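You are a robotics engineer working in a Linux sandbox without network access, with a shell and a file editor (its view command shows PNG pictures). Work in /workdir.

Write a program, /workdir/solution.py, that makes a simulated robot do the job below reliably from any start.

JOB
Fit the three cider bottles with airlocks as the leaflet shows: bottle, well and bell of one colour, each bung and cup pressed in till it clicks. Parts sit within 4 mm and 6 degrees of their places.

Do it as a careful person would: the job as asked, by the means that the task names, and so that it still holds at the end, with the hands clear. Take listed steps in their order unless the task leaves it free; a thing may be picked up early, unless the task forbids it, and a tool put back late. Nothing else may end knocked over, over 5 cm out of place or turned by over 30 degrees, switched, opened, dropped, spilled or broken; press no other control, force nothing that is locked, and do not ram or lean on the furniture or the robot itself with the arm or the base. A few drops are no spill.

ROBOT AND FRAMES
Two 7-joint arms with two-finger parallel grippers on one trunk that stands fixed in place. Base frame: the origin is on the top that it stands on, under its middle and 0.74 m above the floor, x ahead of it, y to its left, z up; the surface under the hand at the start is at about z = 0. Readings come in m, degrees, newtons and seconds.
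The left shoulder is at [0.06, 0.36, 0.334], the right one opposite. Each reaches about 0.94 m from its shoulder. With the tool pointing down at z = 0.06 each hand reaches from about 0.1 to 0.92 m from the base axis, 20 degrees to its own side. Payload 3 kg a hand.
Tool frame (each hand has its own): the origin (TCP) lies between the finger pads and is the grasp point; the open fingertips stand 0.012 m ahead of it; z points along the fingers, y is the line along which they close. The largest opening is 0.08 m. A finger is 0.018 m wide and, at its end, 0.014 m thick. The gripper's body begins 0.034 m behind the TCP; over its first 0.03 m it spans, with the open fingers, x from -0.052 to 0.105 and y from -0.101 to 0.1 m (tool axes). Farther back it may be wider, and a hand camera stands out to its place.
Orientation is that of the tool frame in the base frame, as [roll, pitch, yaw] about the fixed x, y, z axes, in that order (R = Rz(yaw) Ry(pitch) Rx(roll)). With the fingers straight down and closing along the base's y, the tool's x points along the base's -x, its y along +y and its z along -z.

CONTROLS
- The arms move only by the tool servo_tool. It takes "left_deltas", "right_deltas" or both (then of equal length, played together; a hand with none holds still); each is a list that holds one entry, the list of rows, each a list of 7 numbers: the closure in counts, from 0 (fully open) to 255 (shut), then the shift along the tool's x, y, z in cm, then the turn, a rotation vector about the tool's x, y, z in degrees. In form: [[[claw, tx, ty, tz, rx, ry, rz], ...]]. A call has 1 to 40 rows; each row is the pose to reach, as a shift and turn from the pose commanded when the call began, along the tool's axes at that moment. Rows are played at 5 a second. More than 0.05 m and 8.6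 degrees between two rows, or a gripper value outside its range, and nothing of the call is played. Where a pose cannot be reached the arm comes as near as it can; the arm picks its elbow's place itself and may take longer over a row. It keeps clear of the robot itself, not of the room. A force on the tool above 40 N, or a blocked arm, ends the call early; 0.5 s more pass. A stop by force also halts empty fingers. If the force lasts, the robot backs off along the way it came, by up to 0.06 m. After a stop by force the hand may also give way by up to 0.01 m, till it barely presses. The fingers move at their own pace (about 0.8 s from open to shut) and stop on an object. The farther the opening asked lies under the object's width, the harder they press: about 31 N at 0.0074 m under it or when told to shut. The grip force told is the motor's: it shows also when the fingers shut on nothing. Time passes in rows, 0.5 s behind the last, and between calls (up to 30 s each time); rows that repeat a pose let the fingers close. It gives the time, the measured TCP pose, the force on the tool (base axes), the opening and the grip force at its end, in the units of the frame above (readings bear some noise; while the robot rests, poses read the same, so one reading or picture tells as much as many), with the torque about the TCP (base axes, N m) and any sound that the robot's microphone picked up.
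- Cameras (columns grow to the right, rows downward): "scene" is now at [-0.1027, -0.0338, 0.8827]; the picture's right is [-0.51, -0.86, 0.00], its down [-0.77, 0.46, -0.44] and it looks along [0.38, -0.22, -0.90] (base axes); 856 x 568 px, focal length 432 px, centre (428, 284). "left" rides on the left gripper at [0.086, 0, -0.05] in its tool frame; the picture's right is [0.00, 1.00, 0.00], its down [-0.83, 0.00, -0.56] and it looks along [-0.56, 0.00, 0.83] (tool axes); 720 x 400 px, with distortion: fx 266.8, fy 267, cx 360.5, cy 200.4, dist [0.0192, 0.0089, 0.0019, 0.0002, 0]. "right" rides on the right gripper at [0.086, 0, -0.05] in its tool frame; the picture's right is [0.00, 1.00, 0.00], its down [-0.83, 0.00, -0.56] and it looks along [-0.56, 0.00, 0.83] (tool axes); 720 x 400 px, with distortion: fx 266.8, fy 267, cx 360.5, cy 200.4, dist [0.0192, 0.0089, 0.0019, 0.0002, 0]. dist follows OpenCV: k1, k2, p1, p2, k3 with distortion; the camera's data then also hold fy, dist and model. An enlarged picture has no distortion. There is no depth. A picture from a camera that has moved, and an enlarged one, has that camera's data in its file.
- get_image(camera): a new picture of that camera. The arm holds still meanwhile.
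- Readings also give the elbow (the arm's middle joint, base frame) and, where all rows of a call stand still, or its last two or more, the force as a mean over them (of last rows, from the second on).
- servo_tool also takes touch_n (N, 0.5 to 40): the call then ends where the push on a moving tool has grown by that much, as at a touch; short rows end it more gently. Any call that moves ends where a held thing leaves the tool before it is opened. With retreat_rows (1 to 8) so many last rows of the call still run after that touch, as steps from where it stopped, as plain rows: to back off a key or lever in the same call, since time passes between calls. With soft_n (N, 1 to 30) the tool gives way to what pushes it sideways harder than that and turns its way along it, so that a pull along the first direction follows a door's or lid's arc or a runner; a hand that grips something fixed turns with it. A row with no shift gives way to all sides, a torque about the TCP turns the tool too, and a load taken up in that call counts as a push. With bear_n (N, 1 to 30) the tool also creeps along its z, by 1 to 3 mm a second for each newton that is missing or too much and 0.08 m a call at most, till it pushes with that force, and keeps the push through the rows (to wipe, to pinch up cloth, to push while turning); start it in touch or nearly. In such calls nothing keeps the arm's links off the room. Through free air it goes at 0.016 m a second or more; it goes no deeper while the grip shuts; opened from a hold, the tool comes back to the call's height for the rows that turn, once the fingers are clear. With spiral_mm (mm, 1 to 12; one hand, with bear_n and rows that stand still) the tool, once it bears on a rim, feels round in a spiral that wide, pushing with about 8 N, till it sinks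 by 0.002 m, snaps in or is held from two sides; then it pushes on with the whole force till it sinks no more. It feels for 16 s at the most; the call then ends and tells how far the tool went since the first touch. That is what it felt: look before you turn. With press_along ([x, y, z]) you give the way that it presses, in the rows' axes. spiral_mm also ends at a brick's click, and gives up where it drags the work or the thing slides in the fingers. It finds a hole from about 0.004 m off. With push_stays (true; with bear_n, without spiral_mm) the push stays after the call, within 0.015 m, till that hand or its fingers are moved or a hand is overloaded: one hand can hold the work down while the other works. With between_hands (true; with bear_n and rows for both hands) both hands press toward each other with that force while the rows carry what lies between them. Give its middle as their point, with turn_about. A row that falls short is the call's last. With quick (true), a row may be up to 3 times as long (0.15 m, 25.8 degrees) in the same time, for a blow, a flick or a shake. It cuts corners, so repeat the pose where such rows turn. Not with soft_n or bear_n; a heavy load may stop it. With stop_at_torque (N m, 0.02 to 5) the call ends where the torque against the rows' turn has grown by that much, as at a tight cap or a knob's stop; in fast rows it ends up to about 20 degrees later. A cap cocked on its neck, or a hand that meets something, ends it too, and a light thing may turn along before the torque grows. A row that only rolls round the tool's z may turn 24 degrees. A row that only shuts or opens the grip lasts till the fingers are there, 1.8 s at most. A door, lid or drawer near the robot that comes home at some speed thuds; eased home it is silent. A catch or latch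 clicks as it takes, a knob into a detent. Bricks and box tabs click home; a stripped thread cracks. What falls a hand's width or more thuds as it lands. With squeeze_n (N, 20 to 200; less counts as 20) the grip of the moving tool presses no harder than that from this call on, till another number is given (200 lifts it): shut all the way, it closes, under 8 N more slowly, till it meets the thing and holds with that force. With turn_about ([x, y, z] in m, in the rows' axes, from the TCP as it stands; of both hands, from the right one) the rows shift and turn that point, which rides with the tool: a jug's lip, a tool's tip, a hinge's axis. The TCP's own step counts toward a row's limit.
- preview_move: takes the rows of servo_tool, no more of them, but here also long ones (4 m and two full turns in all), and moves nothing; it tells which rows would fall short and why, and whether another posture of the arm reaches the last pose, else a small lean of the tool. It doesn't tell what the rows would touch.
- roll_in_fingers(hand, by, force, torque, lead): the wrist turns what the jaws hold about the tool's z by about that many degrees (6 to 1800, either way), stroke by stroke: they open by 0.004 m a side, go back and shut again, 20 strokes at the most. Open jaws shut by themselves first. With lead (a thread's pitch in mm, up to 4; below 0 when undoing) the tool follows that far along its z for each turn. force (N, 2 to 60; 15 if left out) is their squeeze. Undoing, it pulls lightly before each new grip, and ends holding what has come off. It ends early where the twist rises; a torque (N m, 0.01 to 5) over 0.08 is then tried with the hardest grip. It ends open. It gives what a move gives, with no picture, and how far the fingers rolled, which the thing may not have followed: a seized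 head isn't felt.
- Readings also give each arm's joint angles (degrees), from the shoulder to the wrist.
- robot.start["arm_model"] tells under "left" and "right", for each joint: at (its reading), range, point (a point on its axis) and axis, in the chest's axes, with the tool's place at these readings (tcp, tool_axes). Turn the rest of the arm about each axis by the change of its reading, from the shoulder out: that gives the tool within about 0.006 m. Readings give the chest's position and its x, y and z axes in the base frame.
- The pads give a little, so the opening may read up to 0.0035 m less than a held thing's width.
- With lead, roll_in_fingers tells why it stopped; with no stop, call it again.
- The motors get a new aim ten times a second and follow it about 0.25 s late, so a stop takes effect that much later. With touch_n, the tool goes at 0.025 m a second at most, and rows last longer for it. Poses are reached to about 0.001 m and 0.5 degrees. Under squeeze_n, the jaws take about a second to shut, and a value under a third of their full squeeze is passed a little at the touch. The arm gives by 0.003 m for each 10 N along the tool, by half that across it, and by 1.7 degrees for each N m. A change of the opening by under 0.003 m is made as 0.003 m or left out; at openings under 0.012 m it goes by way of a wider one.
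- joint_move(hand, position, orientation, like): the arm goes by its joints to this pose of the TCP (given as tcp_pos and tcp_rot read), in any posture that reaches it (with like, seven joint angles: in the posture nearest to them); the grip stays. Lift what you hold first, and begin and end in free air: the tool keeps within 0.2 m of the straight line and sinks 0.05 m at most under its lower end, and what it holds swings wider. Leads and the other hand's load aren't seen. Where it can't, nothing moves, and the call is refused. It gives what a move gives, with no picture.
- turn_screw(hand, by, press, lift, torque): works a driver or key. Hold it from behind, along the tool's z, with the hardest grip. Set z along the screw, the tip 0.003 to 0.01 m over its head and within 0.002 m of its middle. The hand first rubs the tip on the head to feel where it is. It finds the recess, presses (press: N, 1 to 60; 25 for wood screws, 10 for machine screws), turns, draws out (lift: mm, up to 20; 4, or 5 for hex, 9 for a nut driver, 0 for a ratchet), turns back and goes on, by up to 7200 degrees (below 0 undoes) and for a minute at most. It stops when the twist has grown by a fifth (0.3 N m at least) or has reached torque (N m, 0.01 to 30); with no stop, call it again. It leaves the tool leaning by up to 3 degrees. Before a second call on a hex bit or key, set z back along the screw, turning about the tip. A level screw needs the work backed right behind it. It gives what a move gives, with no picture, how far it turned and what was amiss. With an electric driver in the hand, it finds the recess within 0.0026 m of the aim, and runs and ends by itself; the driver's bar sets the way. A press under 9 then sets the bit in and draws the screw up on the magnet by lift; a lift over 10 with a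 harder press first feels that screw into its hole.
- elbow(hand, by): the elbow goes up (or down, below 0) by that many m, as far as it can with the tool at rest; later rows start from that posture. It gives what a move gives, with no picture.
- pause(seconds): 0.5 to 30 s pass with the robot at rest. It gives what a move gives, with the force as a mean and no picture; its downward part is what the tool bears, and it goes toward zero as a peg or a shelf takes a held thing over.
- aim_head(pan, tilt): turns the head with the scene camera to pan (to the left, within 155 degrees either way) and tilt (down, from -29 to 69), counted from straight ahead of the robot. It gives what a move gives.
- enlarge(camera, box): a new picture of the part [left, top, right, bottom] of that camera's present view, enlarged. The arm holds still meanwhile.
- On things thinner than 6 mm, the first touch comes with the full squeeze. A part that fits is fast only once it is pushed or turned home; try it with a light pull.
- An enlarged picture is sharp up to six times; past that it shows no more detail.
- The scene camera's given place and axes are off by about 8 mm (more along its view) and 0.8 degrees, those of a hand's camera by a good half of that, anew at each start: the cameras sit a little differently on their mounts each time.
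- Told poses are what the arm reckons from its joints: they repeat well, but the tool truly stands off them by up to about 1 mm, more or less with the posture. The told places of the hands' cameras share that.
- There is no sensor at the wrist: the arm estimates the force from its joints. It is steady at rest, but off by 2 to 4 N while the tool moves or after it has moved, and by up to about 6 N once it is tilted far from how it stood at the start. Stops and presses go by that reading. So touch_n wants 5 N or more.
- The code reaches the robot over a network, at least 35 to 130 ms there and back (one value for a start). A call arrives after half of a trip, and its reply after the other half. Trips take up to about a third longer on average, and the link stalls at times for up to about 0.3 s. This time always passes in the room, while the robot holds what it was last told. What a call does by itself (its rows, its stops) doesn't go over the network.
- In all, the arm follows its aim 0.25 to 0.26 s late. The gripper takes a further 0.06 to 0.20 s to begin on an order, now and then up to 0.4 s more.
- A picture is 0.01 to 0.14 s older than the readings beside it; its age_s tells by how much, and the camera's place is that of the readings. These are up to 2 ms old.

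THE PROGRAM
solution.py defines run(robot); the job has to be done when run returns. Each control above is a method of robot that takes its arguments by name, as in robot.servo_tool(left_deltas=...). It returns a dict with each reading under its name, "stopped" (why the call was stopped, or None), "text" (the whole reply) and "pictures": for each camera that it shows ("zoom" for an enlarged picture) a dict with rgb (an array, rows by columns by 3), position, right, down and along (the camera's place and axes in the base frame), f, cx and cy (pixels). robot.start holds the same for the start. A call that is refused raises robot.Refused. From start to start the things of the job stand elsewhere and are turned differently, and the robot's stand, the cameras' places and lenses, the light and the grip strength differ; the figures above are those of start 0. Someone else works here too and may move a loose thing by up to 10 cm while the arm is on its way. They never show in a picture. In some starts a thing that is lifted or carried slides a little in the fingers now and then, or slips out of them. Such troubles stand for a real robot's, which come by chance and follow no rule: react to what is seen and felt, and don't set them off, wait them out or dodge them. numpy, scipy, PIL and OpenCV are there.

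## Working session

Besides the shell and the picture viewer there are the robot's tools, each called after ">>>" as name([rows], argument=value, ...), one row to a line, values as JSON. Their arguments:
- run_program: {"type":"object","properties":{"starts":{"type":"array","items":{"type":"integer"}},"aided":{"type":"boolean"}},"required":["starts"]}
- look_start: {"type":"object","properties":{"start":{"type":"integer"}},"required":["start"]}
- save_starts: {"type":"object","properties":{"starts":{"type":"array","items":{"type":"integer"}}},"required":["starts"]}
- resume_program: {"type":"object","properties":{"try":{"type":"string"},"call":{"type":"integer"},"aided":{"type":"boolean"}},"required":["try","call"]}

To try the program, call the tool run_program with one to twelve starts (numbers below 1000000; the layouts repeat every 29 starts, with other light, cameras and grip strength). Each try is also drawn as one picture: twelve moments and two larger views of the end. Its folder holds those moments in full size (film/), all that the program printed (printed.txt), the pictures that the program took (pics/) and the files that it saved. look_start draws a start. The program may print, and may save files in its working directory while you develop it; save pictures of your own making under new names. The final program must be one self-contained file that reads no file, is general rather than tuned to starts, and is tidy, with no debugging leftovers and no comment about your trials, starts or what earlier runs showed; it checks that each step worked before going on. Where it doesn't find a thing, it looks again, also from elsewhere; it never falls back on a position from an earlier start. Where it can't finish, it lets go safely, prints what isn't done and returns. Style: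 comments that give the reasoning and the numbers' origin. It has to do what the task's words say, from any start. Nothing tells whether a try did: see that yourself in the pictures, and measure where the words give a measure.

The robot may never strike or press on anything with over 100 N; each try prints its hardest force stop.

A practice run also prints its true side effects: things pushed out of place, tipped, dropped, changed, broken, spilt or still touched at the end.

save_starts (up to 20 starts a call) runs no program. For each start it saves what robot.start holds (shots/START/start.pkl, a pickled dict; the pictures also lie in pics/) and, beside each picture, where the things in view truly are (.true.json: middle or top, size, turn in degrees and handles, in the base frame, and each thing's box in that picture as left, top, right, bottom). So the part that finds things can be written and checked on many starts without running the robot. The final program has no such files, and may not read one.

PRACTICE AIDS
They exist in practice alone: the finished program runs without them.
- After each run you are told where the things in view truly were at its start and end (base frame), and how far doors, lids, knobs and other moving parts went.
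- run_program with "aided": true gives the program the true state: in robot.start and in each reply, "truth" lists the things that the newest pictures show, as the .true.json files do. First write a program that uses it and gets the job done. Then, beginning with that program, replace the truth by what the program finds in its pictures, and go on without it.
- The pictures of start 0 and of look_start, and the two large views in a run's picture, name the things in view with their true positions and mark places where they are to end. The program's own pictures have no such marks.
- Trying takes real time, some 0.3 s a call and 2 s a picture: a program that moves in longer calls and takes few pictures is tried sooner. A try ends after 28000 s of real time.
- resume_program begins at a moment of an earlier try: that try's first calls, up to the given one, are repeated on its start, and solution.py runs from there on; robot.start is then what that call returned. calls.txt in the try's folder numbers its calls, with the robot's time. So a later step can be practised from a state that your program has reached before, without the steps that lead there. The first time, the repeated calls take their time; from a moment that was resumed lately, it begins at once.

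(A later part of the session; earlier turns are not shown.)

```bash
cd /workdir; cat src/a_head.py src/b_kin.py src/c_things.py
```

```text
import contextlib
import copy
import functools
import heapq
import itertools
import math
import re
from collections import namedtuple

import cv2
import numpy as np
from scipy.optimize import least_squares
from scipy.sparse.csgraph import dijkstra
from scipy.spatial.distance import cdist
from scipy.spatial.transform import Rotation

UP = np.array([0.0, 0.0, 1.0])
SIDES = ("left", "right")


def unit(v):
    v = np.asarray(v, float)
    return v / np.maximum(np.linalg.norm(v, axis=-1, keepdims=True), 1e-12)


def turn(axis, degrees):
    return Rotation.from_rotvec(unit(axis) * math.radians(degrees)).as_matrix()


def angle_between(a, b):
    return math.degrees(math.acos(np.clip(unit(a) @ unit(b), -1, 1)))


def pose(R, p):
    T = np.zeros(np.broadcast_shapes(np.shape(R)[:-2], np.shape(p)[:-1]) + (4, 4))
    T[..., :3, :3], T[..., :3, 3], T[..., 3, 3] = R, p, 1
    return T


def shifted(T, d):
    """The pose T moved by d along the base axes."""
    return pose(T[..., :3, :3], T[..., :3, 3] + d)


def apply(T, points):
    return np.asarray(points) @ T[:3, :3].T + T[:3, 3]


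def across(axis):
    """Two unit vectors square to the axis and to each other."""
    u = unit(np.cross(axis, UP if abs(axis[2]) < 0.9 else [1.0, 0, 0]))
    return u, np.cross(axis, u)


def pointing(axis):
    """A rotation that takes z to the axis."""
    return np.stack([*across(axis), axis], 1)


# ---------------------------------------------------------------- kinematics
# Link table (modified Denavit-Hartenberg: a, d, twist) as read off robot.start["arm_model"].
LINKS = [(0, 0.334, 0), (0, 0, -90), (0, 0.316, 90), (0.0825, 0, 90),
         (-0.0825, 0.384, -90), (0, 0, 90), (0.088, 0.207, 90)]
BASE = {"left": np.array([0.06, 0.36, 0.0]), "right": np.array([0.06, -0.36, 0.0])}
# Table angle = sign * reading + offset; the left arm counts its rolling joints the other way round.
SIGN = {"left": np.array([-1, 1, -1, -1, -1, -1, -1]), "right": np.array([1, 1, 1, -1, 1, -1, 1])}
OFFSET = np.array([0, 0, 0, 0, 0, 180, 180])
Q_LOW = np.array([-164, -99, -164, 6, -164, -33, -209.0])
Q_HIGH = np.array([164, 99, 164, 174, 164, 179, 119.0])


def link(i, theta):
    a, d, twist = LINKS[i]
    ca, sa = round(math.cos(math.radians(twist))), round(math.sin(math.radians(twist)))
    c, s = np.cos(theta), np.sin(theta)
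    T = np.zeros(np.shape(theta) + (4, 4))
    T[..., 0, 0], T[..., 0, 1], T[..., 0, 3] = c, -s, a
    T[..., 1, 0], T[..., 1, 1], T[..., 1, 2], T[..., 1, 3] = s * ca, c * ca, -sa, -sa * d
    T[..., 2, 0], T[..., 2, 1], T[..., 2, 2], T[..., 2, 3] = s * sa, c * sa, ca, ca * d
    T[..., 3, 3] = 1
    return T


def frames(side, q):
    """The seven link frames for joint readings q (..., 7); the last one is the tool's."""
    theta = np.radians(SIGN[side] * np.asarray(q, float) + OFFSET)
    T, out = pose(np.eye(3), BASE[side]), []
    for i in range(7):
        T = T @ link(i, theta[..., i])
        out.append(T)
    return np.stack(out, -3)


def postures(side, T, last):
    """Closed-form inverse kinematics: for tool poses T (..., 4, 4) and readings of the last joint
    (...), the four postures (..., 4, 7), NaN where there is none within the joints' ranges."""
    t7 = np.radians(SIGN[side][6] * last + OFFSET[6])
    T6 = T @ np.linalg.inv(link(6, t7))
    R6 = T6[..., :3, :3]
    v = np.einsum("...ji,...j->...i", R6, BASE[side] + [0, 0, LINKS[0][1]] - T6[..., :3, 3])
    d3, a, d5 = LINKS[2][1], LINKS[3][0], LINKS[4][1]
    upper, fore = math.hypot(d3, a), math.hypot(d5, a)
    out = []
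    with np.errstate(invalid="ignore"):
        # The distance from shoulder to wrist fixes the elbow, ...
        inner = np.arccos((upper ** 2 + fore ** 2 - (v ** 2).sum(-1)) / (2 * upper * fore))
        t4 = inner + math.atan2(d3, a) + math.atan2(d5, a) - 2 * np.pi
        wx = a - a * np.cos(t4) - d3 * np.sin(t4)
        wy = -d5 + a * np.sin(t4) - d3 * np.cos(t4)
        # ... the shoulder's bearing from the wrist fixes joints 5 and 6, and the rest turns the shoulder.
        s5 = np.arcsin(v[..., 2] / wx)
        for t5 in (s5, np.pi - s5):
            t6 = np.arctan2(wy, wx * np.cos(t5)) - np.arctan2(v[..., 1], v[..., 0])
            R = R6 @ np.swapaxes((link(3, t4) @ link(4, t5) @ link(5, t6))[..., :3, :3], -1, -2)
            for k in (1, -1):
                t1 = np.arctan2(k * R[..., 1, 2], k * R[..., 0, 2])
                t2 = k * np.arccos(np.clip(R[..., 2, 2], -1, 1))
                t3 = np.arctan2(k * R[..., 2, 1], -k * R[..., 2, 0])
                out.append(np.stack(np.broadcast_arrays(t1, t2, t3, t4, t5, t6, t7), -1))
        q = (np.degrees(np.stack(out, -2)) - OFFSET) * SIGN[side]
        q = (q - Q_LOW) % 360 + Q_LOW
        q[~(q <= Q_HIGH).all(-1)] = np.nan
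    return q

# ---------------------------------------------------------------- shapes
class Solid:
    """A solid that is given by a plane outline in mm; distances to the outline are kept in a table."""

    def __init__(self, outline, cell):
        self.outline, self.cell = np.array(outline, float) / 1000, cell
        self.low, self.high = self.outline.min(0) - 0.03, self.outline.max(0) + 0.03
        axes = [np.arange(a, b + cell, cell) for a, b in zip(self.low, self.high)]
        p = np.stack(np.meshgrid(*axes, indexing="ij"), -1)
        distance, inside = np.full(p.shape[:2], np.inf), np.zeros(p.shape[:2], bool)
        for a, b in zip(self.outline, np.roll(self.outline, -1, 0)):
            if a[1] != b[1]:
                crossing = a[0] + (p[..., 1] - a[1]) * (b[0] - a[0]) / (b[1] - a[1])
                inside ^= ((a[1] > p[..., 1]) != (b[1] > p[..., 1])) & (p[..., 0] < crossing)
            if a[0] or b[0]:
                t = np.clip((p - a) @ (b - a) / ((b - a) @ (b - a)), 0, 1)
                distance = np.minimum(distance, np.linalg.norm(p - a - t[..., None] * (b - a), axis=-1))
        self.table = np.where(inside, -distance, distance)

    def plane_distance(self, u, v):
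        p = np.stack([u, v], -1)
        near = np.clip(p, self.low, self.high)
        index = np.rint((near - self.low) / self.cell).astype(int)
        d = self.table[index[..., 0], index[..., 1]]
        return np.where(d > 0, np.sqrt(d ** 2 + ((p - near) ** 2).sum(-1)), d)


class Lathe(Solid):
    """An outline (radius, height), run anticlockwise and turned about z."""

    def __init__(self, outline, cell=0.0004):
        super().__init__(outline, cell)
        r, (h0, h1) = self.outline[:, 0].max(), (self.outline[:, 1].min(), self.outline[:, 1].max())
        self.box = np.array([[-r, -r, h0], [r, r, h1]])

    def distance(self, p):
        return self.plane_distance(np.hypot(p[..., 0], p[..., 1]), p[..., 2])

    def skin(self, spacing):
        """Points all over its surface."""
        rings = []
        for a, b in zip(self.outline, np.roll(self.outline, -1, 0)):
            for r, h in np.linspace(a, b, 1 + int(np.linalg.norm(b - a) / spacing), endpoint=False):
                angles = np.linspace(0, 2 * np.pi, 1 + int(2 * np.pi * r / spacing), endpoint=False)
                rings.append(np.stack([r * np.cos(angles), r * np.sin(angles), np.full_like(angles, h)], 1))
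        return np.concatenate(rings)

    def edges(self, eye, spacing):
        """Points and tangents on the lines that a picture from the eye may show: the rings at the
        outline's corners, and the two limbs of each cone between them."""
        points, tangents = [], []
        before, after = np.roll(self.outline, 1, 0), np.roll(self.outline, -1, 0)
        for last, (r, h), (r2, h2) in zip(before, self.outline, after):
            if r > 0 and (r2, h2) != (r, h) and angle_between([r, h] - last, [r2 - r, h2 - h]) > 25:
                a = np.linspace(0, 2 * np.pi, max(8, int(2 * np.pi * r / spacing)), endpoint=False)
                points.append(np.stack([r * np.cos(a), r * np.sin(a), np.full_like(a, h)], 1))
                tangents.append(np.stack([-np.sin(a), np.cos(a), 0 * a], 1))
            if h2 > h and r > 0:
                cosine = (r + (eye[2] - h) * (r2 - r) / (h2 - h)) / max(math.hypot(eye[0], eye[1]), 1e-6)
                count = int(round(math.hypot(r2 - r, h2 - h) / spacing))
                for way in (1, -1) if abs(cosine) < 0.97 and count else ():
                    a = math.atan2(eye[1], eye[0]) + way * math.acos(cosine)
                    start = np.array([r * math.cos(a), r * math.sin(a), h])
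                    line = np.array([r2 * math.cos(a), r2 * math.sin(a), h2]) - start
                    points.append(start + (np.arange(count)[:, None] + 0.5) / count * line)
                    tangents.append(np.tile(unit(line), (count, 1)))
        return np.concatenate(points), np.concatenate(tangents)


class Prism(Solid):
    """An outline (x, z), drawn out along y to the given length in mm."""

    def __init__(self, outline, length):
        super().__init__(outline, 0.001)
        self.half = length / 2000
        (x0, z0), (x1, z1) = self.outline.min(0), self.outline.max(0)
        self.box = np.array([[x0, -self.half, z0], [x1, self.half, z1]])

    def distance(self, p):
        a, b = self.plane_distance(p[..., 0], p[..., 2]), np.abs(p[..., 1]) - self.half
        return np.hypot(np.maximum(a, 0), np.maximum(b, 0)) + np.minimum(np.maximum(a, b), 0)

    def edges(self, eye, spacing):
        points, tangents = [], []
        for (x, z), (x2, z2) in zip(self.outline, np.roll(self.outline, -1, 0)):
            for y, end in ((-self.half, (x2, -self.half, z2)), (self.half, (x2, self.half, z2)),
                           (-self.half, (x, self.half, z))):
                line = np.subtract(end, (x, y, z))
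                count = int(np.linalg.norm(line) / spacing / 2)
                points.append((x, y, z) + (np.arange(count)[:, None] + 0.5) / max(count, 1) * line)
                tangents.append(np.tile(unit(line), (count, 1)))
        return np.concatenate(points), np.concatenate(tangents)


def slab(width, length, height):
    return Prism([(-width / 2, 0), (width / 2, 0), (width / 2, height), (-width / 2, height)], length)


def tube(inner, outer, height):
    return Lathe([(inner, 0), (outer, 0), (outer, height), (inner, height)])


def at(solid, x=0.0, y=0.0, z=0.0):
    return solid, np.array([x, y, z])


# Sizes in mm, measured in close-up pictures. A part's z runs from its foot to its top, as it is fitted.
WELL = Lathe([(30.5, 0), (37.5, 0), (37.5, 30), (34, 30), (30.5, 25)])
WELL_PITCH, RACK_TOP, BOARD_TOP = 0.1, 0.016, 0.015
LABEL = 0.0745  # the height of the middle of a bottle's label
SOCKETS = ((-0.076, tube(9.5, 16, 16)), (-0.001, tube(12.5, 19, 16)), (0.074, tube(5, 12, 16)))
SOLIDS = {
    "bottle": [at(Lathe([(0, 0), (26, 0), (28.5, 5), (28.5, 103), (26, 118), (13, 148), (13, 158), (14.3, 160),
                         (14.3, 166), (13, 168), (0, 168)])), at(tube(28, 29, 51), z=LABEL - 0.0255)],
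    "bung": [at(Lathe([(4.7, 0), (7.3, 0), (9, 4), (9, 15), (15.5, 15), (15.5, 32), (6.2, 32), (4.7, 29)]))],
    "cup": [at(Lathe([(0, 0), (2.8, 0), (4.3, 3), (4.3, 15), (8.7, 15), (8.7, 23), (18.7, 31), (18.7, 77),
                      (16.5, 77), (16.5, 33), (0, 33)]))],
    "bell": [at(Lathe([(10, 0), (12, 0), (12, 22), (15.5, 28), (15.5, 36), (20.5, 36), (20.5, 40), (9, 40),
                       (9, 56), (0, 56), (0, 34), (10, 34)]))],
    "fingers": [at(Lathe([(0, 0), (13, 0), (13, 45), (0, 45)]))],  # shut, they are about as stout as this rod
    "rack": [at(slab(110, 320, 16))] + [at(WELL, y=k * WELL_PITCH, z=RACK_TOP) for k in (-1, 0, 1)],
    "board": [at(slab(230, 230, 15))] + [at(s, x, y, BOARD_TOP) for x, s in SOCKETS for y in (-0.075, 0, 0.075)],
    "leaflet": [at(Prism([(-96, 0), (96, 0), (55, 265)], 420))],
    "foot": [at(Prism([(-155, 0), (75, 0), (75, 18), (-155, 18)], 190)),
             at(Prism([(-155, 0), (0, 0), (0, 140), (-60, 140), (-155, 85)], 150)),
             at(Lathe([(0, 0), (80, 0), (58, 140), (58, 270), (0, 270)], 0.002))],
    # The room round an arm's foot that the robot keeps both arms out of, as preview_move tells it.
    "guard": [at(Lathe([(0, 0), (105, 0), (105, 150), (96, 175), (96, 270), (0, 270)], 0.001))],
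}
COLOURS = ("green", "yellow", "red")
ORDER = ("bottle", "bung", "cup", "bell")  # the leaflet's steps
PUSH_FITS = ("bung", "cup")  # these click home, and have no colour
DEPTHS = {"bottle": 0.03, "bung": 0.015, "cup": 0.015, "bell": 0.036}  # how deep each sits in what is under it
BERTHS = {"leaflet": 0.008, "bottle": 0.008}  # extra room kept round what a touch would topple
GUARD = 0.025  # the robot stops this far short of its own links


class Thing:
    """Something on the table: its kind, its colour if that matters, and the pose T of its foot."""

    def __init__(self, kind, T, colour=None):
        self.kind, self.T, self.colour, self.solids = kind, T, colour, SOLIDS[kind]
        corners = np.concatenate([solid.box + offset for solid, offset in self.solids])
        self.middle, self.size = (corners.min(0) + corners.max(0)) / 2, np.ptp(corners, axis=0)
        self.radius = np.linalg.norm(self.size) / 2
        self.berth = BERTHS.get(kind, 0.0) if T[2, 3] < RACK_TOP / 2 else 0.0  # a well keeps a bottle from toppling

    def __str__(self):
        return f"{self.colour} {self.kind}" if self.colour else self.kind

    @property
    def centre(self):
        return apply(self.T, self.middle)

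    @property
    def axis(self):
        return unit(self.T[:3, 2])

    @property
    def toppled(self):
        return self.kind == "bottle" and angle_between(self.axis, UP) > 10

    def moved(self, T):
        return Thing(self.kind, T, self.colour)

    def distance(self, points):
        p = apply(np.linalg.inv(self.T), points)
        return np.min([solid.distance(p - offset) for solid, offset in self.solids], 0)

    def clearance(self, points):
        """The distance less the berth. Low down it needs little, since a touch there only slides the thing."""
        return self.distance(points) - self.berth * np.clip(points[:, 2] / 0.03 - 0.5, 0.25, 1)

    def edges(self, eye, spacing):
        """Points and tangents, in the thing's own axes, on its lines as seen from the eye."""
        eye = apply(np.linalg.inv(self.T), eye)
        lines = [(solid.edges(eye - offset, spacing), offset) for solid, offset in self.solids]
        return np.concatenate([p + offset for (p, _), offset in lines]), np.concatenate([t for (_, t), _ in lines])

    def hides(self, points, eye):
        """Which of the points it hides from the eye, found by marching along the lines of sight."""
        hidden, rays = np.zeros(len(points), bool), unit(eye - points)
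        nearest = ((self.centre - points) * rays).sum(1)
        aside = np.linalg.norm(points + rays * nearest[:, None] - self.centre, axis=1)
        close = np.flatnonzero((aside < self.radius) & (nearest > -self.radius))
        way = np.maximum(nearest[close] - self.radius, 0.0015)
        stride = 0.001
        while len(close):
            d = self.distance(points[close] + rays[close] * way[:, None])
            hidden[close] = d < -0.0005
            way, stride = way + np.maximum(d, stride), stride + self.radius / 120
            going = ~hidden[close] & (way < nearest[close] + self.radius)
            close, way = close[going], way[going]
        return hidden


class Balls:
    """An obstacle made of spheres (x, y, z, radius)."""

    def __init__(self, balls, berth=GUARD):
        self.balls, self.berth = np.asarray(balls, float), berth
        self.centre = self.balls[:, :3].mean(0)
        self.radius = (np.linalg.norm(self.balls[:, :3] - self.centre, axis=1) + self.balls[:, 3]).max()

    def distance(self, points):
        return (cdist(points, self.balls[:, :3]) - self.balls[:, 3]).min(1)

    def clearance(self, points):
        return self.distance(points) - self.berth


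def chain(start, end, count):
    return np.linspace(start, end, count).tolist()


# Spheres (x, y, z, radius) that cover the first six links of the right arm, each in its link's frame.
LINK_BALLS = [
    [(0, -0.07, 0, 0.062), (0, -0.04, -0.06, 0.06), (0, 0, -0.13, 0.06)],
    [(0, 0, 0.07, 0.062), (0, -0.06, 0.04, 0.06), (0, -0.12, 0.01, 0.06), (0, -0.18, 0, 0.058)],
    [(0, 0, -0.08, 0.062), (0.04, 0.03, -0.035, 0.062), (0.0825, 0.058, 0, 0.06)],
    [(0, 0, 0.058, 0.06), (-0.04, 0.04, 0.03, 0.062), (-0.0825, 0.09, 0, 0.062)],
    [(0, 0, -0.23, 0.062), (0, 0.04, -0.18, 0.055), (0, 0.07, -0.135, 0.043), (0, 0.085, -0.09, 0.038),
     (0, 0.088, -0.045, 0.043), (0, 0.082, 0, 0.053)],
    [(0, 0, 0, 0.056), (0.045, 0.01, 0, 0.052), (0.088, 0.036, 0, 0.048), (0.088, -0.015, 0, 0.048)],
]
ARM_BALLS = np.concatenate(LINK_BALLS)
ARM_LINK = np.repeat(np.arange(6), [len(balls) for balls in LINK_BALLS])
# The left arm is its mirror image; the plane of the arm is square to the y and z of the links by turns.
MIRROR = {"left": np.where(ARM_LINK[:, None] % 2, [1, 1, -1], [1, -1, 1]), "right": 1}
# The gripper in tool axes: body, flange, the box opposite the camera, the camera and its stalk.
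PALM_BALLS = np.array(
    chain((0, -0.085, -0.053, 0.02), (0, 0.085, -0.053, 0.02), 9)
    + chain((0, -0.075, -0.08, 0.029), (0, 0.075, -0.08, 0.029), 5)
    + [(0, 0, -0.135, 0.048), (0, -0.062, -0.13, 0.03), (0, 0.062, -0.13, 0.03)]
    + [(-0.043, y, z, 0.011) for y in (-0.008, 0.008) for z in (-0.052, -0.08)]
    + [(0.091, 0, -0.066, 0.026), (0.06, 0, -0.085, 0.014), (0.04, 0, -0.098, 0.014)])
WIDEST = [0, 8, 9, 13, 15, 16, 21]  # those that stand out far enough to meet the own arm
# One finger, with y counted from its pad: 18 mm wide, 15 mm thick at the tip, 27 mm at the root.
FINGER_BALLS = np.array(
    [(x, y, z, 0.003) for x in (-0.0058, 0, 0.0058) for y in (0.003, 0.012) for z in (0.0095, 0.001, -0.007)]
    + [(0, 0.012, -0.017, 0.011), (0, 0.016, -0.028, 0.012)])
PAD, TIP = 0.003, 0.0125  # how far the pads' middle and the fingertips lie ahead of the TCP
FULL_OPEN = 0.08
# The head's stand: its round foot, the plate on that (50 x 19 mm, out to x = 0.075), the slanted post, the head.
POST = Balls([(0, 0, 0.025, 0.055), (0, 0, 0.06, 0.045), (-0.035, 0, 0.1, 0.034), (-0.08, 0, 0.1, 0.04)]
             + [(x, y, 0.0975, 0.017) for x in (0.022, 0.042, 0.062) for y in (-0.012, 0.012)]
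             + chain((-0.005, 0, 0.11, 0.028), (-0.15, 0, 0.83, 0.036), 17) + [(-0.11, 0, 0.88, 0.1)], 0.008)
FEET, GUARDS = ([Thing(kind, pose(np.eye(3), BASE[side])) for side in SIDES] for kind in ("foot", "guard"))


def hand_balls(opening, load=None):
    """The hand's spheres in tool axes; load is a Thing whose pose is given in those axes."""
    finger = FINGER_BALLS + [0, opening / 2, 0, 0]
    balls = [PALM_BALLS, finger, finger * [1, -1, 1, 1]]
    if load is not None:
        r, height = load.size[0] / 2, load.size[2]
        heights = np.linspace(r * 0.6, height - r * 0.6, 2 + int(height / r))
        balls.append(np.c_[apply(load.T, np.outer(heights, UP)), np.full(len(heights), r * 1.15)])
    return np.concatenate(balls)


def carried(T, points):
    """Points (n, 3) taken along by each of the poses T (..., 4, 4)."""
    return points @ np.swapaxes(T[..., :3, :3], -1, -2) + T[..., None, :3, 3]


def arm_centres(side, F):
    """The centres of ARM_BALLS for link frames F."""
    centres = ARM_BALLS[:, :3] * MIRROR[side]
    return np.concatenate([carried(F[..., i, :, :], centres[ARM_LINK == i]) for i in range(6)], -2)


def body_balls(side, q, hand):
    """All spheres of one arm and its hand, in the base frame."""
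    F = frames(side, q)
    return np.r_[np.c_[arm_centres(side, F), ARM_BALLS[:, 3]], np.c_[apply(F[6], hand[:, :3]), hand[:, 3]]]
```

```bash
cd /workdir; cat src/d_plan.py src/d_grasp.py
```

```text
# ---------------------------------------------------------------- planning
HOME = np.array([0, -20, 0, 130, 0, 65, -45.0])  # elbow up, fingers down, the last joint at mid range
SPAN = np.array([90, 70, 90, 120, 90, 90, 150.0])  # how far from HOME a joint begins to look contorted
PACE = np.array([1, 1, 1, 1, 1, 1, 0.6])  # the last joint swings little, so its travel counts less
PARKED = np.array([-55, -35, 0, 115, 0, 100, -45.0])  # swung to its own side, the hand over 0.5 m up
WALLS = np.array([0.54, 1.1])  # the room's walls stand at least this far beyond the rack, along x and y
NEAREST_RACK = (0.22, -0.3)  # where the rack is taken to be, for that, until it is seen
FAR = 0.06  # gaps wider than this are all alike
# Tries at a route: how many postures to sample (none: to grope), the gap kept on the way (the arm follows a
# planned posture only to within some degrees), and by how much a narrower gap at an end has to widen with each degree.
ATTEMPTS = ((60, 0.03, 0.0005), (300, 0.03, 0.0005), (0, 0.024, 0.0003), (0, 0.018, 0.0002), (0, 0.012, 0.00005))
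STRIDE = 2.5  # degrees between the postures that are checked along a way


def shortfall(value, least, ample):
    """A cost that is 0 from ample on, grows to 1 at least, and is infinite below that."""
    with np.errstate(invalid="ignore"):
        return np.where(value >= least, np.clip((ample - value) / (ample - least), 0, 1) ** 2, np.inf)


def travel(a, b):
    return np.abs((a - b) * PACE).max(-1)


def posture_cost(q):
    """Keeps joints off their limits, and the arm from stretching out or folding the hand onto the forearm."""
    margin = np.minimum(q - np.maximum(Q_LOW, [-180, -180, -180, 25, -180, -180, -220]),
                        np.minimum(Q_HIGH, [180, 180, 180, 180, 180, 160, 180]) - q)
    cost = 2 * shortfall(margin, 2.5, 14).sum(-1) + 0.25 * (((q - HOME) / SPAN) ** 2).sum(-1)
    return np.where(np.isnan(cost), np.inf, cost)


def slide(side, q, shift, steps=8):
    """The postures (steps, n, 7) through which servo_tool takes q (n, 7) when it shifts the tool in a
    straight line: it uses the least joint motion."""
    F = frames(side, q)
    start, path = F[:, 6], []
    for step in range(1, steps + 1):
        axes = F[..., :3, 2] * SIGN[side][:, None]
        J = np.concatenate([np.cross(axes, F[:, 6:, :3, 3] - F[..., :3, 3]), axes], -1)
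        twist = 0.5 * np.cross(F[:, 6, :3, :3], start[:, :3, :3], axis=1).sum(-1)
        error = np.concatenate([start[:, :3, 3] + shift * step / steps - F[:, 6, :3, 3], twist], -1)
        gain = np.linalg.solve(np.swapaxes(J, 1, 2) @ J + 1e-5 * np.eye(6), error[..., None])
        q = q + np.degrees(J @ gain)[..., 0]
        F = frames(side, q)
        path.append(q)
    path = np.array(path)
    path[:, np.linalg.norm(start[:, :3, 3] + shift - F[:, 6, :3, 3], axis=1) > 0.006] = np.nan
    return path


def shortest_way(nodes, tolls, free):
    """The postures that lead from the first of the nodes to the second, or None. An edge is checked only
    once it lies on the shortest way; each stop costs its toll, and like 20 degrees."""
    length = cdist(nodes * PACE, nodes * PACE) ** 1.2 + 20 ** 1.2 + tolls
    length[0, 1], checked = np.inf, set()
    for _ in range(200):
        far, before = dijkstra(length, indices=0, return_predecessors=True)
        if np.isinf(far[1]):
            break
        way = [1]
        while way[0]:
            way.insert(0, before[way[0]])
        for i, j in zip(way, way[1:]):
            if (i, j) not in checked and not free(nodes[i], nodes[j]):
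                length[i, j] = length[j, i] = np.inf
                break
            checked.add((i, j))
        else:
            return list(nodes[way[1:]])
    return None


def lineage(nodes, before, k):
    """The postures of a tree from number k back to its root."""
    line = [nodes[k]]
    while k:
        k = before[k]
        line.append(nodes[k])
    return line


def straightened(way, free):
    """The way, less its first posture and all that a free straight line can skip."""
    stops = [0]
    while stops[-1] < len(way) - 1:
        last = stops[-1]
        stops.append(next((k for k in range(len(way) - 1, last + 1, -1) if free(way[last], way[k])), last + 1))
    return [way[k] for k in stops[1:]]


class Scope:
    """What one arm can do among the obstacles, while the other arm stands as the spheres other tell.
    The tool poses in failed have gone wrong before, and delay is the cost of bringing this arm into play."""

    def __init__(self, side, obstacles, other, failed=(), delay=0.0):
        self.side, self.obstacles, self.other, self.failed, self.delay = side, obstacles, other, failed, delay
        self.walls = WALLS + next((thing.centre[:2] for thing in obstacles if thing.kind == "rack"), NEAREST_RACK)

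    def without(self, *things):
        return Scope(self.side, [o for o in self.obstacles if o not in things], self.other, self.failed, self.delay)

    def misgivings(self, T):
        """A cost for tool poses that are much like one that has failed."""
        cost = np.zeros(len(T))
        for F in self.failed:
            alike = (T[:, :3, :3] * F[:3, :3]).sum((1, 2)) > 1 + 2 * math.cos(math.radians(25))
            cost += 3 * (alike & (np.linalg.norm(T[:, :3, 3] - F[:3, 3], axis=1) < 0.015))
        return cost

    def gaps(self, centres, radii, trust=1.0):
        """For each set of spheres (..., n, 3), its least distance to the table, the walls and each obstacle in
        turn. The table's height is known better than any place, so its distance may be counted trust times."""
        things = list(filter(None, (POST, *GUARDS, self.other, *self.obstacles)))
        p, r = centres.reshape(-1, 3), np.broadcast_to(radii, centres.shape[:-1]).ravel()
        count, square = centres.shape[-2], (p ** 2).sum(1)
        gaps = np.full((len(things) + 2, len(p) // count), FAR)
        gaps[-2:] = np.array([(p[:, 2] - r) * trust, (self.walls - p[:, :2]).min(1) - r]).reshape(2, -1, count).min(-1)
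        for gap, thing in zip(gaps, things):
            c = thing.centre
            near = np.flatnonzero(square - 2 * (p @ c) + c @ c < (thing.radius + FAR + r) ** 2)
            if len(near):
                np.minimum.at(gap, near // count, thing.clearance(p[near]) - r[near])
        return gaps.T.reshape(*centres.shape[:-2], len(gaps))

    def hand_gaps(self, T, hand, trust=1.0):
        return self.gaps(carried(T, hand[:, :3]), hand[:, 3], trust)

    def hand_gap(self, T, hand, trust=1.0):
        return self.hand_gaps(T, hand, trust).min(-1)

    def arm_gaps(self, q, trust=1.0):
        """The gaps of the links, that of the palm to the other arm, and those of the wrist and palm to the own
        arm. The robot guards against the last itself, so they may be counted trust times."""
        F = frames(self.side, q)
        links, radii = arm_centres(self.side, F), ARM_BALLS[:, 3]
        palm, palm_radii = carried(F[..., 6, :, :], PALM_BALLS[WIDEST, :3]), PALM_BALLS[WIDEST, 3]
        d = self.other.clearance(palm.reshape(-1, 3)).reshape(palm.shape[:-1]) - palm_radii
        own = [d.min(-1)]
        for a, ra, near, slack in ((palm, palm_radii, ARM_LINK <= 1, -0.015), (palm, palm_radii, ARM_LINK == 4, 0.015),
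                                   (links[..., ARM_LINK >= 4, :], radii[ARM_LINK >= 4], ARM_LINK <= 1, -0.005)):
            d = np.linalg.norm(a[..., None, :] - links[..., None, near, :], axis=-1) - ra[:, None] - radii[near]
            own.append(trust * (d.min((-1, -2)) + slack))
        return np.concatenate([self.gaps(links[..., ARM_LINK >= 2, :], radii[ARM_LINK >= 2]), np.stack(own, -1)], -1)

    def arm_cost(self, q):
        cost = posture_cost(q)
        fine = np.isfinite(cost)
        if fine.any():
            cost[fine] += 2 * shortfall(self.arm_gaps(q[fine]).min(-1), 0.008, 0.045)
        return cost

    def reach(self, T, shifts=(), keep=2):
        """The best postures for the tool poses T (n, 4, 4) from which the tool can also make each of the
        straight shifts (n, 3). Returns the index of the pose, the cost, and the posture at the pose and at
        the end of each shift."""
        q = postures(self.side, T[:, None], np.arange(-200, 115, 9.0)).reshape(len(T), -1, 7)
        cost = posture_cost(q)
        best = np.argsort(cost, 1)[:, :14]
        q = np.take_along_axis(q, best[..., None], 1)
        cost = self.arm_cost(q)
        best = np.argsort(cost, 1)[:, :keep]
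        index, rank = np.nonzero(np.isfinite(np.take_along_axis(cost, best, 1)))
        q, cost = q[index, best[index, rank]], cost[index, best[index, rank]]
        ends = [q]
        for shift in shifts:
            path = slide(self.side, q, np.broadcast_to(shift, (len(T), 3))[index])
            cost = np.maximum(cost, self.arm_cost(path[1::2]).max(0))
            ends.append(path[-1])
        fine = np.isfinite(cost)
        return index[fine], cost[fine], np.array(ends)[:, fine]

    def route(self, start, goal, hand, laden=False, upright=None):
        """Postures that lead from start to goal by straight lines of the joints, or None. A laden hand keeps low
        and off the far side where it can, so that what slips from it stays within reach. The tool-axes
        direction upright, if given, stays within 15 degrees of the vertical."""
        def gaps(q):
            T = frames(self.side, q)[:, 6]
            return np.concatenate([self.arm_gaps(q, 3)] + [self.hand_gaps(T, balls)
                                                           for balls in np.split(hand, [len(PALM_BALLS)])], 1)

        def clear(q):
            # Near both ends each gap is what it is, and has to widen from there.
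            near = np.minimum(*(gap + widening * travel(q, end)[:, None] for end, gap in zip((start, goal), at_ends)))
            level = upright is None or frames(self.side, q)[:, 6, 2, :3] @ upright > math.cos(0.26)
            return (gaps(q) >= np.minimum(near - 0.002, transit)).all(1) & level

        def free(a, b):
            return clear(np.linspace(a, b, 2 + int(travel(a, b) / STRIDE))).all()

        at_ends, rng = gaps(np.array([start, goal])), np.random.default_rng(0)
        for count, transit, widening in ATTEMPTS:
            if free(start, goal):
                return [goal]
            if count:
                nodes = self.stepping_stones(start, goal, count, rng)
                nodes = np.concatenate([[start, goal], nodes[clear(nodes)]])
                excess = np.maximum(frames(self.side, nodes)[:, 6, :3, 3] - [0.4, np.inf, 0.3], 0).sum(1)
                way = shortest_way(nodes, 1200 * excess * laden, free)
            else:
                way = straightened(self.grope(start, goal, clear, rng), free)
            if way:
                return way
        return None

    def grope(self, start, goal, clear, rng):
        """A way out of nooks, or an empty one: trees of clear postures grow from both ends till they meet. They
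        shoot by turns toward each other, every which way, and along straight shifts of the tool, mostly upward."""
        trees = [[start[None], [0]], [goal[None], [0]]]  # the postures, and the number of the one before each
        for k in range(600):
            (nodes, before), others, manner = trees[k % 2], trees[1 - k % 2][0], k // 2 % 3
            own, aims = (np.outer([len(nodes), len(others)], rng.random(24) ** 0.3)).astype(int)  # mostly young ones
            if manner == 0:
                targets = others[aims]
            elif manner == 1:
                targets = nodes[own] + rng.normal(0, 45, (24, 7))
            else:
                targets = slide(self.side, nodes[own], rng.normal([0, 0, 0.05], 0.025, (24, 3)), 4)[-1]
            roots = cdist(targets * PACE, nodes * PACE).argmin(1)
            shares = np.minimum(np.outer(np.arange(1, 11) * STRIDE, 1 / (travel(targets, nodes[roots]) + 1e-9)), 1)
            shoots = nodes[roots] + shares[..., None] * (targets - nodes[roots])
            fine = np.isfinite(posture_cost(shoots))
            fine[fine] = clear(shoots[fine])
            for shoot, count in enumerate(fine.cumprod(0).sum(0)):
                if manner == 0 and count and shares[count - 1, shoot] == 1:
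                    halves = lineage(*trees[k % 2], roots[shoot]), lineage(*trees[1 - k % 2], aims[shoot])
                    return halves[k % 2][::-1] + halves[1 - k % 2]
                if count:
                    nodes = trees[k % 2][0] = np.vstack([nodes, shoots[count - 1, shoot]])
                    before.append(roots[shoot])
        return []

    def stepping_stones(self, start, goal, count, rng):
        """Postures to go by: raised from both ends, raised from the line between them, and strewn about it."""
        ends = np.repeat([start, goal], 6, 0)
        raised = slide(self.side, ends, np.outer(np.tile(np.arange(1, 7) * 0.05, 2), UP))[-1]
        between = start + rng.random((count, 1)) * (goal - start)
        strewn = between + rng.random((count, 1)) * (HOME - between) * 0.6 + rng.normal(0, 14, (count, 7))
        T = frames(self.side, np.where(rng.random((count, 1)) < 0.5, start, goal))[:, 6]
        spun = Rotation.from_rotvec(np.outer(rng.normal(0, 1.0, count), UP)).as_matrix() @ T[:, :3, :3]
        places = frames(self.side, between)[:, 6, :3, 3] + rng.normal(0, 0.07, (count, 3))
        places[:, 2] = rng.uniform(0.3, 0.55, count)
        q = postures(self.side, pose(spun, places)[:, None], np.arange(-200, 115, 9.0)).reshape(count, -1, 7)
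        level = q[np.arange(count), np.argmin(posture_cost(q) + np.nan_to_num(travel(q, between[:, None])) / 60, 1)]
        nodes = np.concatenate([raised, strewn, level])
        return nodes[np.isfinite(posture_cost(nodes))]



# ---------------------------------------------------------------- choosing grasps
# Grips square to a part's axis: the height of the pads' middle, the part's width there (m), and a cost. They keep
# off the cup's collar and cone, from which the pads would squeeze it away.
GRIPS = {
    "bottle": [(0.156, 0.0286, 0), (0.085, 0.058, 3), (0.07, 0.058, 3), (0.097, 0.058, 3.3), (0.055, 0.058, 3.3)],
    "bung": [(0.0265, 0.031, 0), (0.03, 0.031, 0.5), (0.0225, 0.031, 0.2), (0.005, 0.018, 0.6)],
    "cup": [(0.052, 0.0374, 0), (0.059, 0.0374, 0.15), (0.066, 0.0374, 0.35), (0.073, 0.0374, 0.9),
            (0.045, 0.0374, 0.1), (0.038, 0.0374, 0.4), (0.003, 0.0086, 1.0), (0.0, 0.0086, 1.3)],
    "bell": [(0.0515, 0.018, 0), (0.054, 0.018, 0.3), (0.011, 0.024, 0.3), (0.038, 0.041, 1.5)],
}
# Pairs of opposite corners of a part's outline (mm), and a cost: grips that will do to move it out of a tight spot.
CORNERS = {
    "bottle": [],
    "bung": [((0, 32), (0, 0), 0), ((15.5, 32), (-15.5, 15), 0.3), ((15.5, 32), (-9, 4), 0.6)],
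    "cup": [((18.7, 77), (-18.7, 31), 0.3), ((0, 77), (0, 0), 3)],
    "bell": [((0, 56), (0, 0), 0), ((20.5, 38), (-12, 0), 0.6)],
}
MARGINS = ((0.018, 0.0), (0.012, 0.25), (0.007, 0.9))  # how much wider than the part the fingers open, and the cost
BACK = 0.09  # the hand comes in, and leaves, along its fingers from this far off
LIFT = {"bottle": 0.11, "bung": 0.08, "cup": 0.08, "bell": 0.08}  # clears wells and lying parts
HOVER = 0.03  # of a part's foot over the rim that it is to enter

# T is the part's pose in tool axes; a pinch begins with the very fingertips.
Hold = namedtuple("Hold", "T width cost pinch", defaults=[False])
# A tool pose with the hand's opening there, and the postures BACK from it and straight above it.
Stance = namedtuple("Stance", "cost hold T opening back above")
# The poses that will do for a part, the height that it comes down from, and the part that takes it, if any.
# A part that serves as a stick goes on from there by a level sweep, and drives the pushed part before it.
Goal = namedtuple("Goal", "poses rise base sweep pushed", defaults=[None, np.zeros(3), None])
Move = namedtuple("Move", "cost side part goal pick place")


def holds(kind, pairs, offsets, step):
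    """The ways to hold a part between pairs of points of its outline, with the hand slanted about the line
    between them in steps (degrees). The offsets tell how far that line may lie off the pads' middle, along
    the tool's x and z, and at what cost."""
    out = []
    for (a, b, cost), (x, z, extra), slant in itertools.product(pairs, offsets, np.arange(180, -180, -step)):
        width, skew = math.dist(a, b), math.degrees(math.atan2(b[1] - a[1], a[0] - b[0]))
        R = turn([0, 1, 0], 180 - slant) @ turn([1, 0, 0], skew)
        T, hand = pose(R, [x, 0, PAD + z] - R @ np.r_[0, np.add(a, b) / 2]), hand_balls(width + 0.004)
        if z and (kind == "bottle" or not 40 < abs(slant) < 140):
            continue
        if (Thing(kind, T).distance(hand[:, :3]) - hand[:, 3]).min() > 0.001:
            # From above, a push runs along the fingers and the camera sees the part from the side.
            awkward = (2.0 if kind in ("bottle", "bung") else 0.5) * (min(abs(slant), 120) / 90) ** 2
            # Pads that stick out past its top hold the part by a corner, and it slowly turns in them.
            overhang = apply(np.linalg.inv(T), PAD * UP)[2] > Thing(kind, T).size[2]
            out.append(Hold(T, width, cost + extra + min(awkward, 1.2) + 1.5 * overhang))
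    return out


def square_pairs(kind):
    return [((width / 2, height), (-width / 2, height), cost) for height, width, cost in GRIPS[kind]]


def makeshifts(kind):
    """Holds that are tried only where the ordinary ones have little room: finer slants, the pads' edges, and
    the corners. A bung may also be pinched by its top edge, which is all that stands out of a well: those holds
    put the pads' lowest corners level with that edge, and the hand feels its way down from there."""
    pairs = square_pairs(kind)
    for a, b, cost in CORNERS[kind]:
        pairs += [(*np.array([a, b]) / 1000, cost), (*np.array([b, a]) * [-0.001, 0.001], cost)]
    found = holds(kind, pairs, ((0, 0, 2), (0, 0.005, 2.5), (0.005, 0, 3), (-0.005, 0, 3)), 7.5)
    for slant in np.arange(-45, 76, 7.5) if kind == "bung" else ():
        R = turn([0, 1, 0], 180 - slant)
        found.append(Hold(pose(R, [-0.007 * np.sign(slant), 0, TIP] - R @ (0.0322 * UP)), 0.031, 4 + abs(slant) / 60, True))
    return found


HOLDS = {kind: holds(kind, square_pairs(kind), ((0, 0, 0), (0, 0.005, 0.7)), 15) for kind in ORDER}
ALL_HOLDS = {kind: HOLDS[kind] + makeshifts(kind) for kind in ORDER}
# For a push, the shut fingers count as a stick that the hand always holds.
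FINGERS, SHUT = Thing("fingers", np.eye(4)), Hold(pose(turn([0, 1, 0], 180), TIP * UP), 0.0, 0)


def suits(hold, part, obstacles):
    """A pinch is for a bung that stands in a well; and a toppled bottle would swing round if taken by its neck."""
    if not hold.pinch:
        return hold.width > 0.05 or not part.toppled
    x, y, _ = apply(np.linalg.inv(next(thing.T for thing in obstacles if thing.kind == "rack")), part.centre)
    return angle_between(part.axis, UP) < 15 and min(math.hypot(x, y - k * WELL_PITCH) for k in (-1, 0, 1)) < 0.02


def spun(T, step=10):
    """The pose of a round part, turned about its axis in steps; the first has its y level."""
    R = pointing(unit(T[:3, 2]))
    return pose(np.array([R @ turn(UP, a) for a in range(-90, 270, step)]), T[:3, 3])


def swung(T, axis, foot):
    """The pose of a round part with that axis and foot, turned as little as may be from the pose T."""
    return pose(Rotation.align_vectors([unit(axis)], T[None, :3, 2])[0].as_matrix() @ T[:3, :3], foot)


def aligned(tool, held, seat):
    """The tool pose, turned as little as may be from tool, that brings the round part held to the seat."""
    return swung(tool @ held, seat[:3, 2], seat[:3, 3]) @ np.linalg.inv(held)


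def hand_costs(scope, hold, T, rise):
    """For each tool pose: the cost of the little room that the hand has there, on its way in and on its
    way up, and the best opening."""
    cost, opening, shut = np.full(len(T), np.inf), np.zeros(len(T)), np.zeros(len(T))
    near = np.flatnonzero(carried(T, PALM_BALLS[WIDEST, :3])[..., 2].min(1) > 0.02)
    for z in (0, rise / 2, rise):
        if len(near):
            gap = scope.hand_gap(shifted(T[near], z * UP), hand_balls(hold.width), 2)
            shut[near] = np.minimum(shut[near], gap) if z else gap
            near = near[gap > 0.0015]
    for margin, extra in MARGINS:
        near, wide = np.flatnonzero((shut > 0.0015) & (cost > extra)), min(hold.width + margin, FULL_OPEN)
        if len(near):
            way = np.array([shifted(T[near], -d * T[near, :3, 2]) for d in (0, 0.015, 0.04, BACK)])
            least = np.minimum(shut[near], scope.hand_gap(way, hand_balls(wide), 2).min(0))
            value = extra + 3 * shortfall(least, 0.0015, 0.012)
            better = value < cost[near]
            cost[near[better]], opening[near[better]] = value[better], wide
    return cost, opening


def picking(scope, hold, part, step=10):
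    """The tool poses that take the part in that hold, with their hand_costs."""
    T = spun(part.T, step) @ np.linalg.inv(hold.T)
    return T, *hand_costs(scope, hold, T, LIFT[part.kind])


def placing(scope, hold, goal):
    """The tool poses that put a held part at the goal, with their hand_costs. The fingers may come right up to
    the base: if they meet it in the last millimetres, the part is in, and can be pressed from above."""
    T = goal.poses @ np.linalg.inv(hold.T)
    cost, opening = hand_costs(scope.without(goal.base), hold, T, goal.rise)
    if goal.base is not None:
        hand = hand_balls(hold.width)
        cost = cost + 6 * shortfall((goal.base.distance(apply(T[0], hand[:, :3])) - hand[:, 3]).min(), -0.004, 0.003)
    for share in (0.25, 0.5, 0.75, 1) if goal.pushed else ():
        cost = np.maximum(cost, hand_costs(scope.without(goal.pushed), hold, shifted(T, share * goal.sweep), goal.rise)[0])
    return T, cost, opening


def stances(scope, hold, T, cost, opening, rise, sweep=np.zeros(3)):
    """The tool poses, with their hand_costs, that the arm can take: the cheapest first."""
    fine = np.flatnonzero(np.isfinite(cost))
    if not len(fine):
        return []
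    shifts = [-BACK * T[fine, :3, 2], rise * UP] + [sweep] * bool(sweep.any())
    index, effort, (_, back, above, *_) = scope.reach(T[fine], shifts)
    effort = effort + (cost + scope.misgivings(T))[fine[index]]
    return sorted((Stance(e, hold, T[k], opening[k], b, a) for k, e, b, a in zip(fine[index], effort, back, above)),
                  key=lambda stance: stance.cost)


class Grasps:
    """The ways in which the arms can take one part in one of the holds, worked out as they are asked for."""

    def __init__(self, scopes, part, choice):
        self.scopes, self.part = [scope.without(part) for scope in scopes], part
        self.holds = [hold for hold in choice[part.kind] if suits(hold, part, scopes[0].obstacles)]
        self.either = Scope(None, self.scopes[0].obstacles, None)  # the room for a hand is the same for both arms
        self.room = functools.cache(lambda k: picking(self.either, self.holds[k], part, 10 if choice is HOLDS else 5))
        self.picks = functools.cache(lambda k, scope: stances(scope, self.holds[k], *self.room(k), LIFT[part.kind]))

    def exist(self):
        return any(self.picks(k, scope) for k in range(len(self.holds)) for scope in self.scopes)

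    def best_move(self, goal, bound=np.inf):
        """The cheapest way, under the bound, to take the part to the goal, or None. The room for the hand is
        quick to tell, so the arm's postures are worked out only for holds that may still win."""
        queue, best, patience = sorted((hold.cost, k, None) for k, hold in enumerate(self.holds)), None, 12
        # Two postures cost about 0.6 at best; a move that is hardly cheaper is not worth the search.
        while queue and patience and queue[0][0] + 0.6 < 0.85 * bound:
            _, k, place = heapq.heappop(queue)
            hold, room = self.holds[k], self.room(k)[1].min()
            if place is None:
                if hold.cost + room < bound:
                    place = placing(self.either, hold, goal)
                    heapq.heappush(queue, (hold.cost + room + place[1].min(), k, place))
                continue
            for scope in self.scopes:
                picks = self.picks(k, scope)[:6]
                places = stances(scope, hold, *place, goal.rise, goal.sweep)[:12] if picks else []
                for a, b in itertools.product(picks, places):
                    cost = hold.cost + a.cost + b.cost + travel(a.above, b.above) / 250 + scope.delay
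                    if cost < bound:
                        best, bound = Move(cost, scope.side, self.part, goal, a, b), cost
            patience -= best is not None
        return best
```

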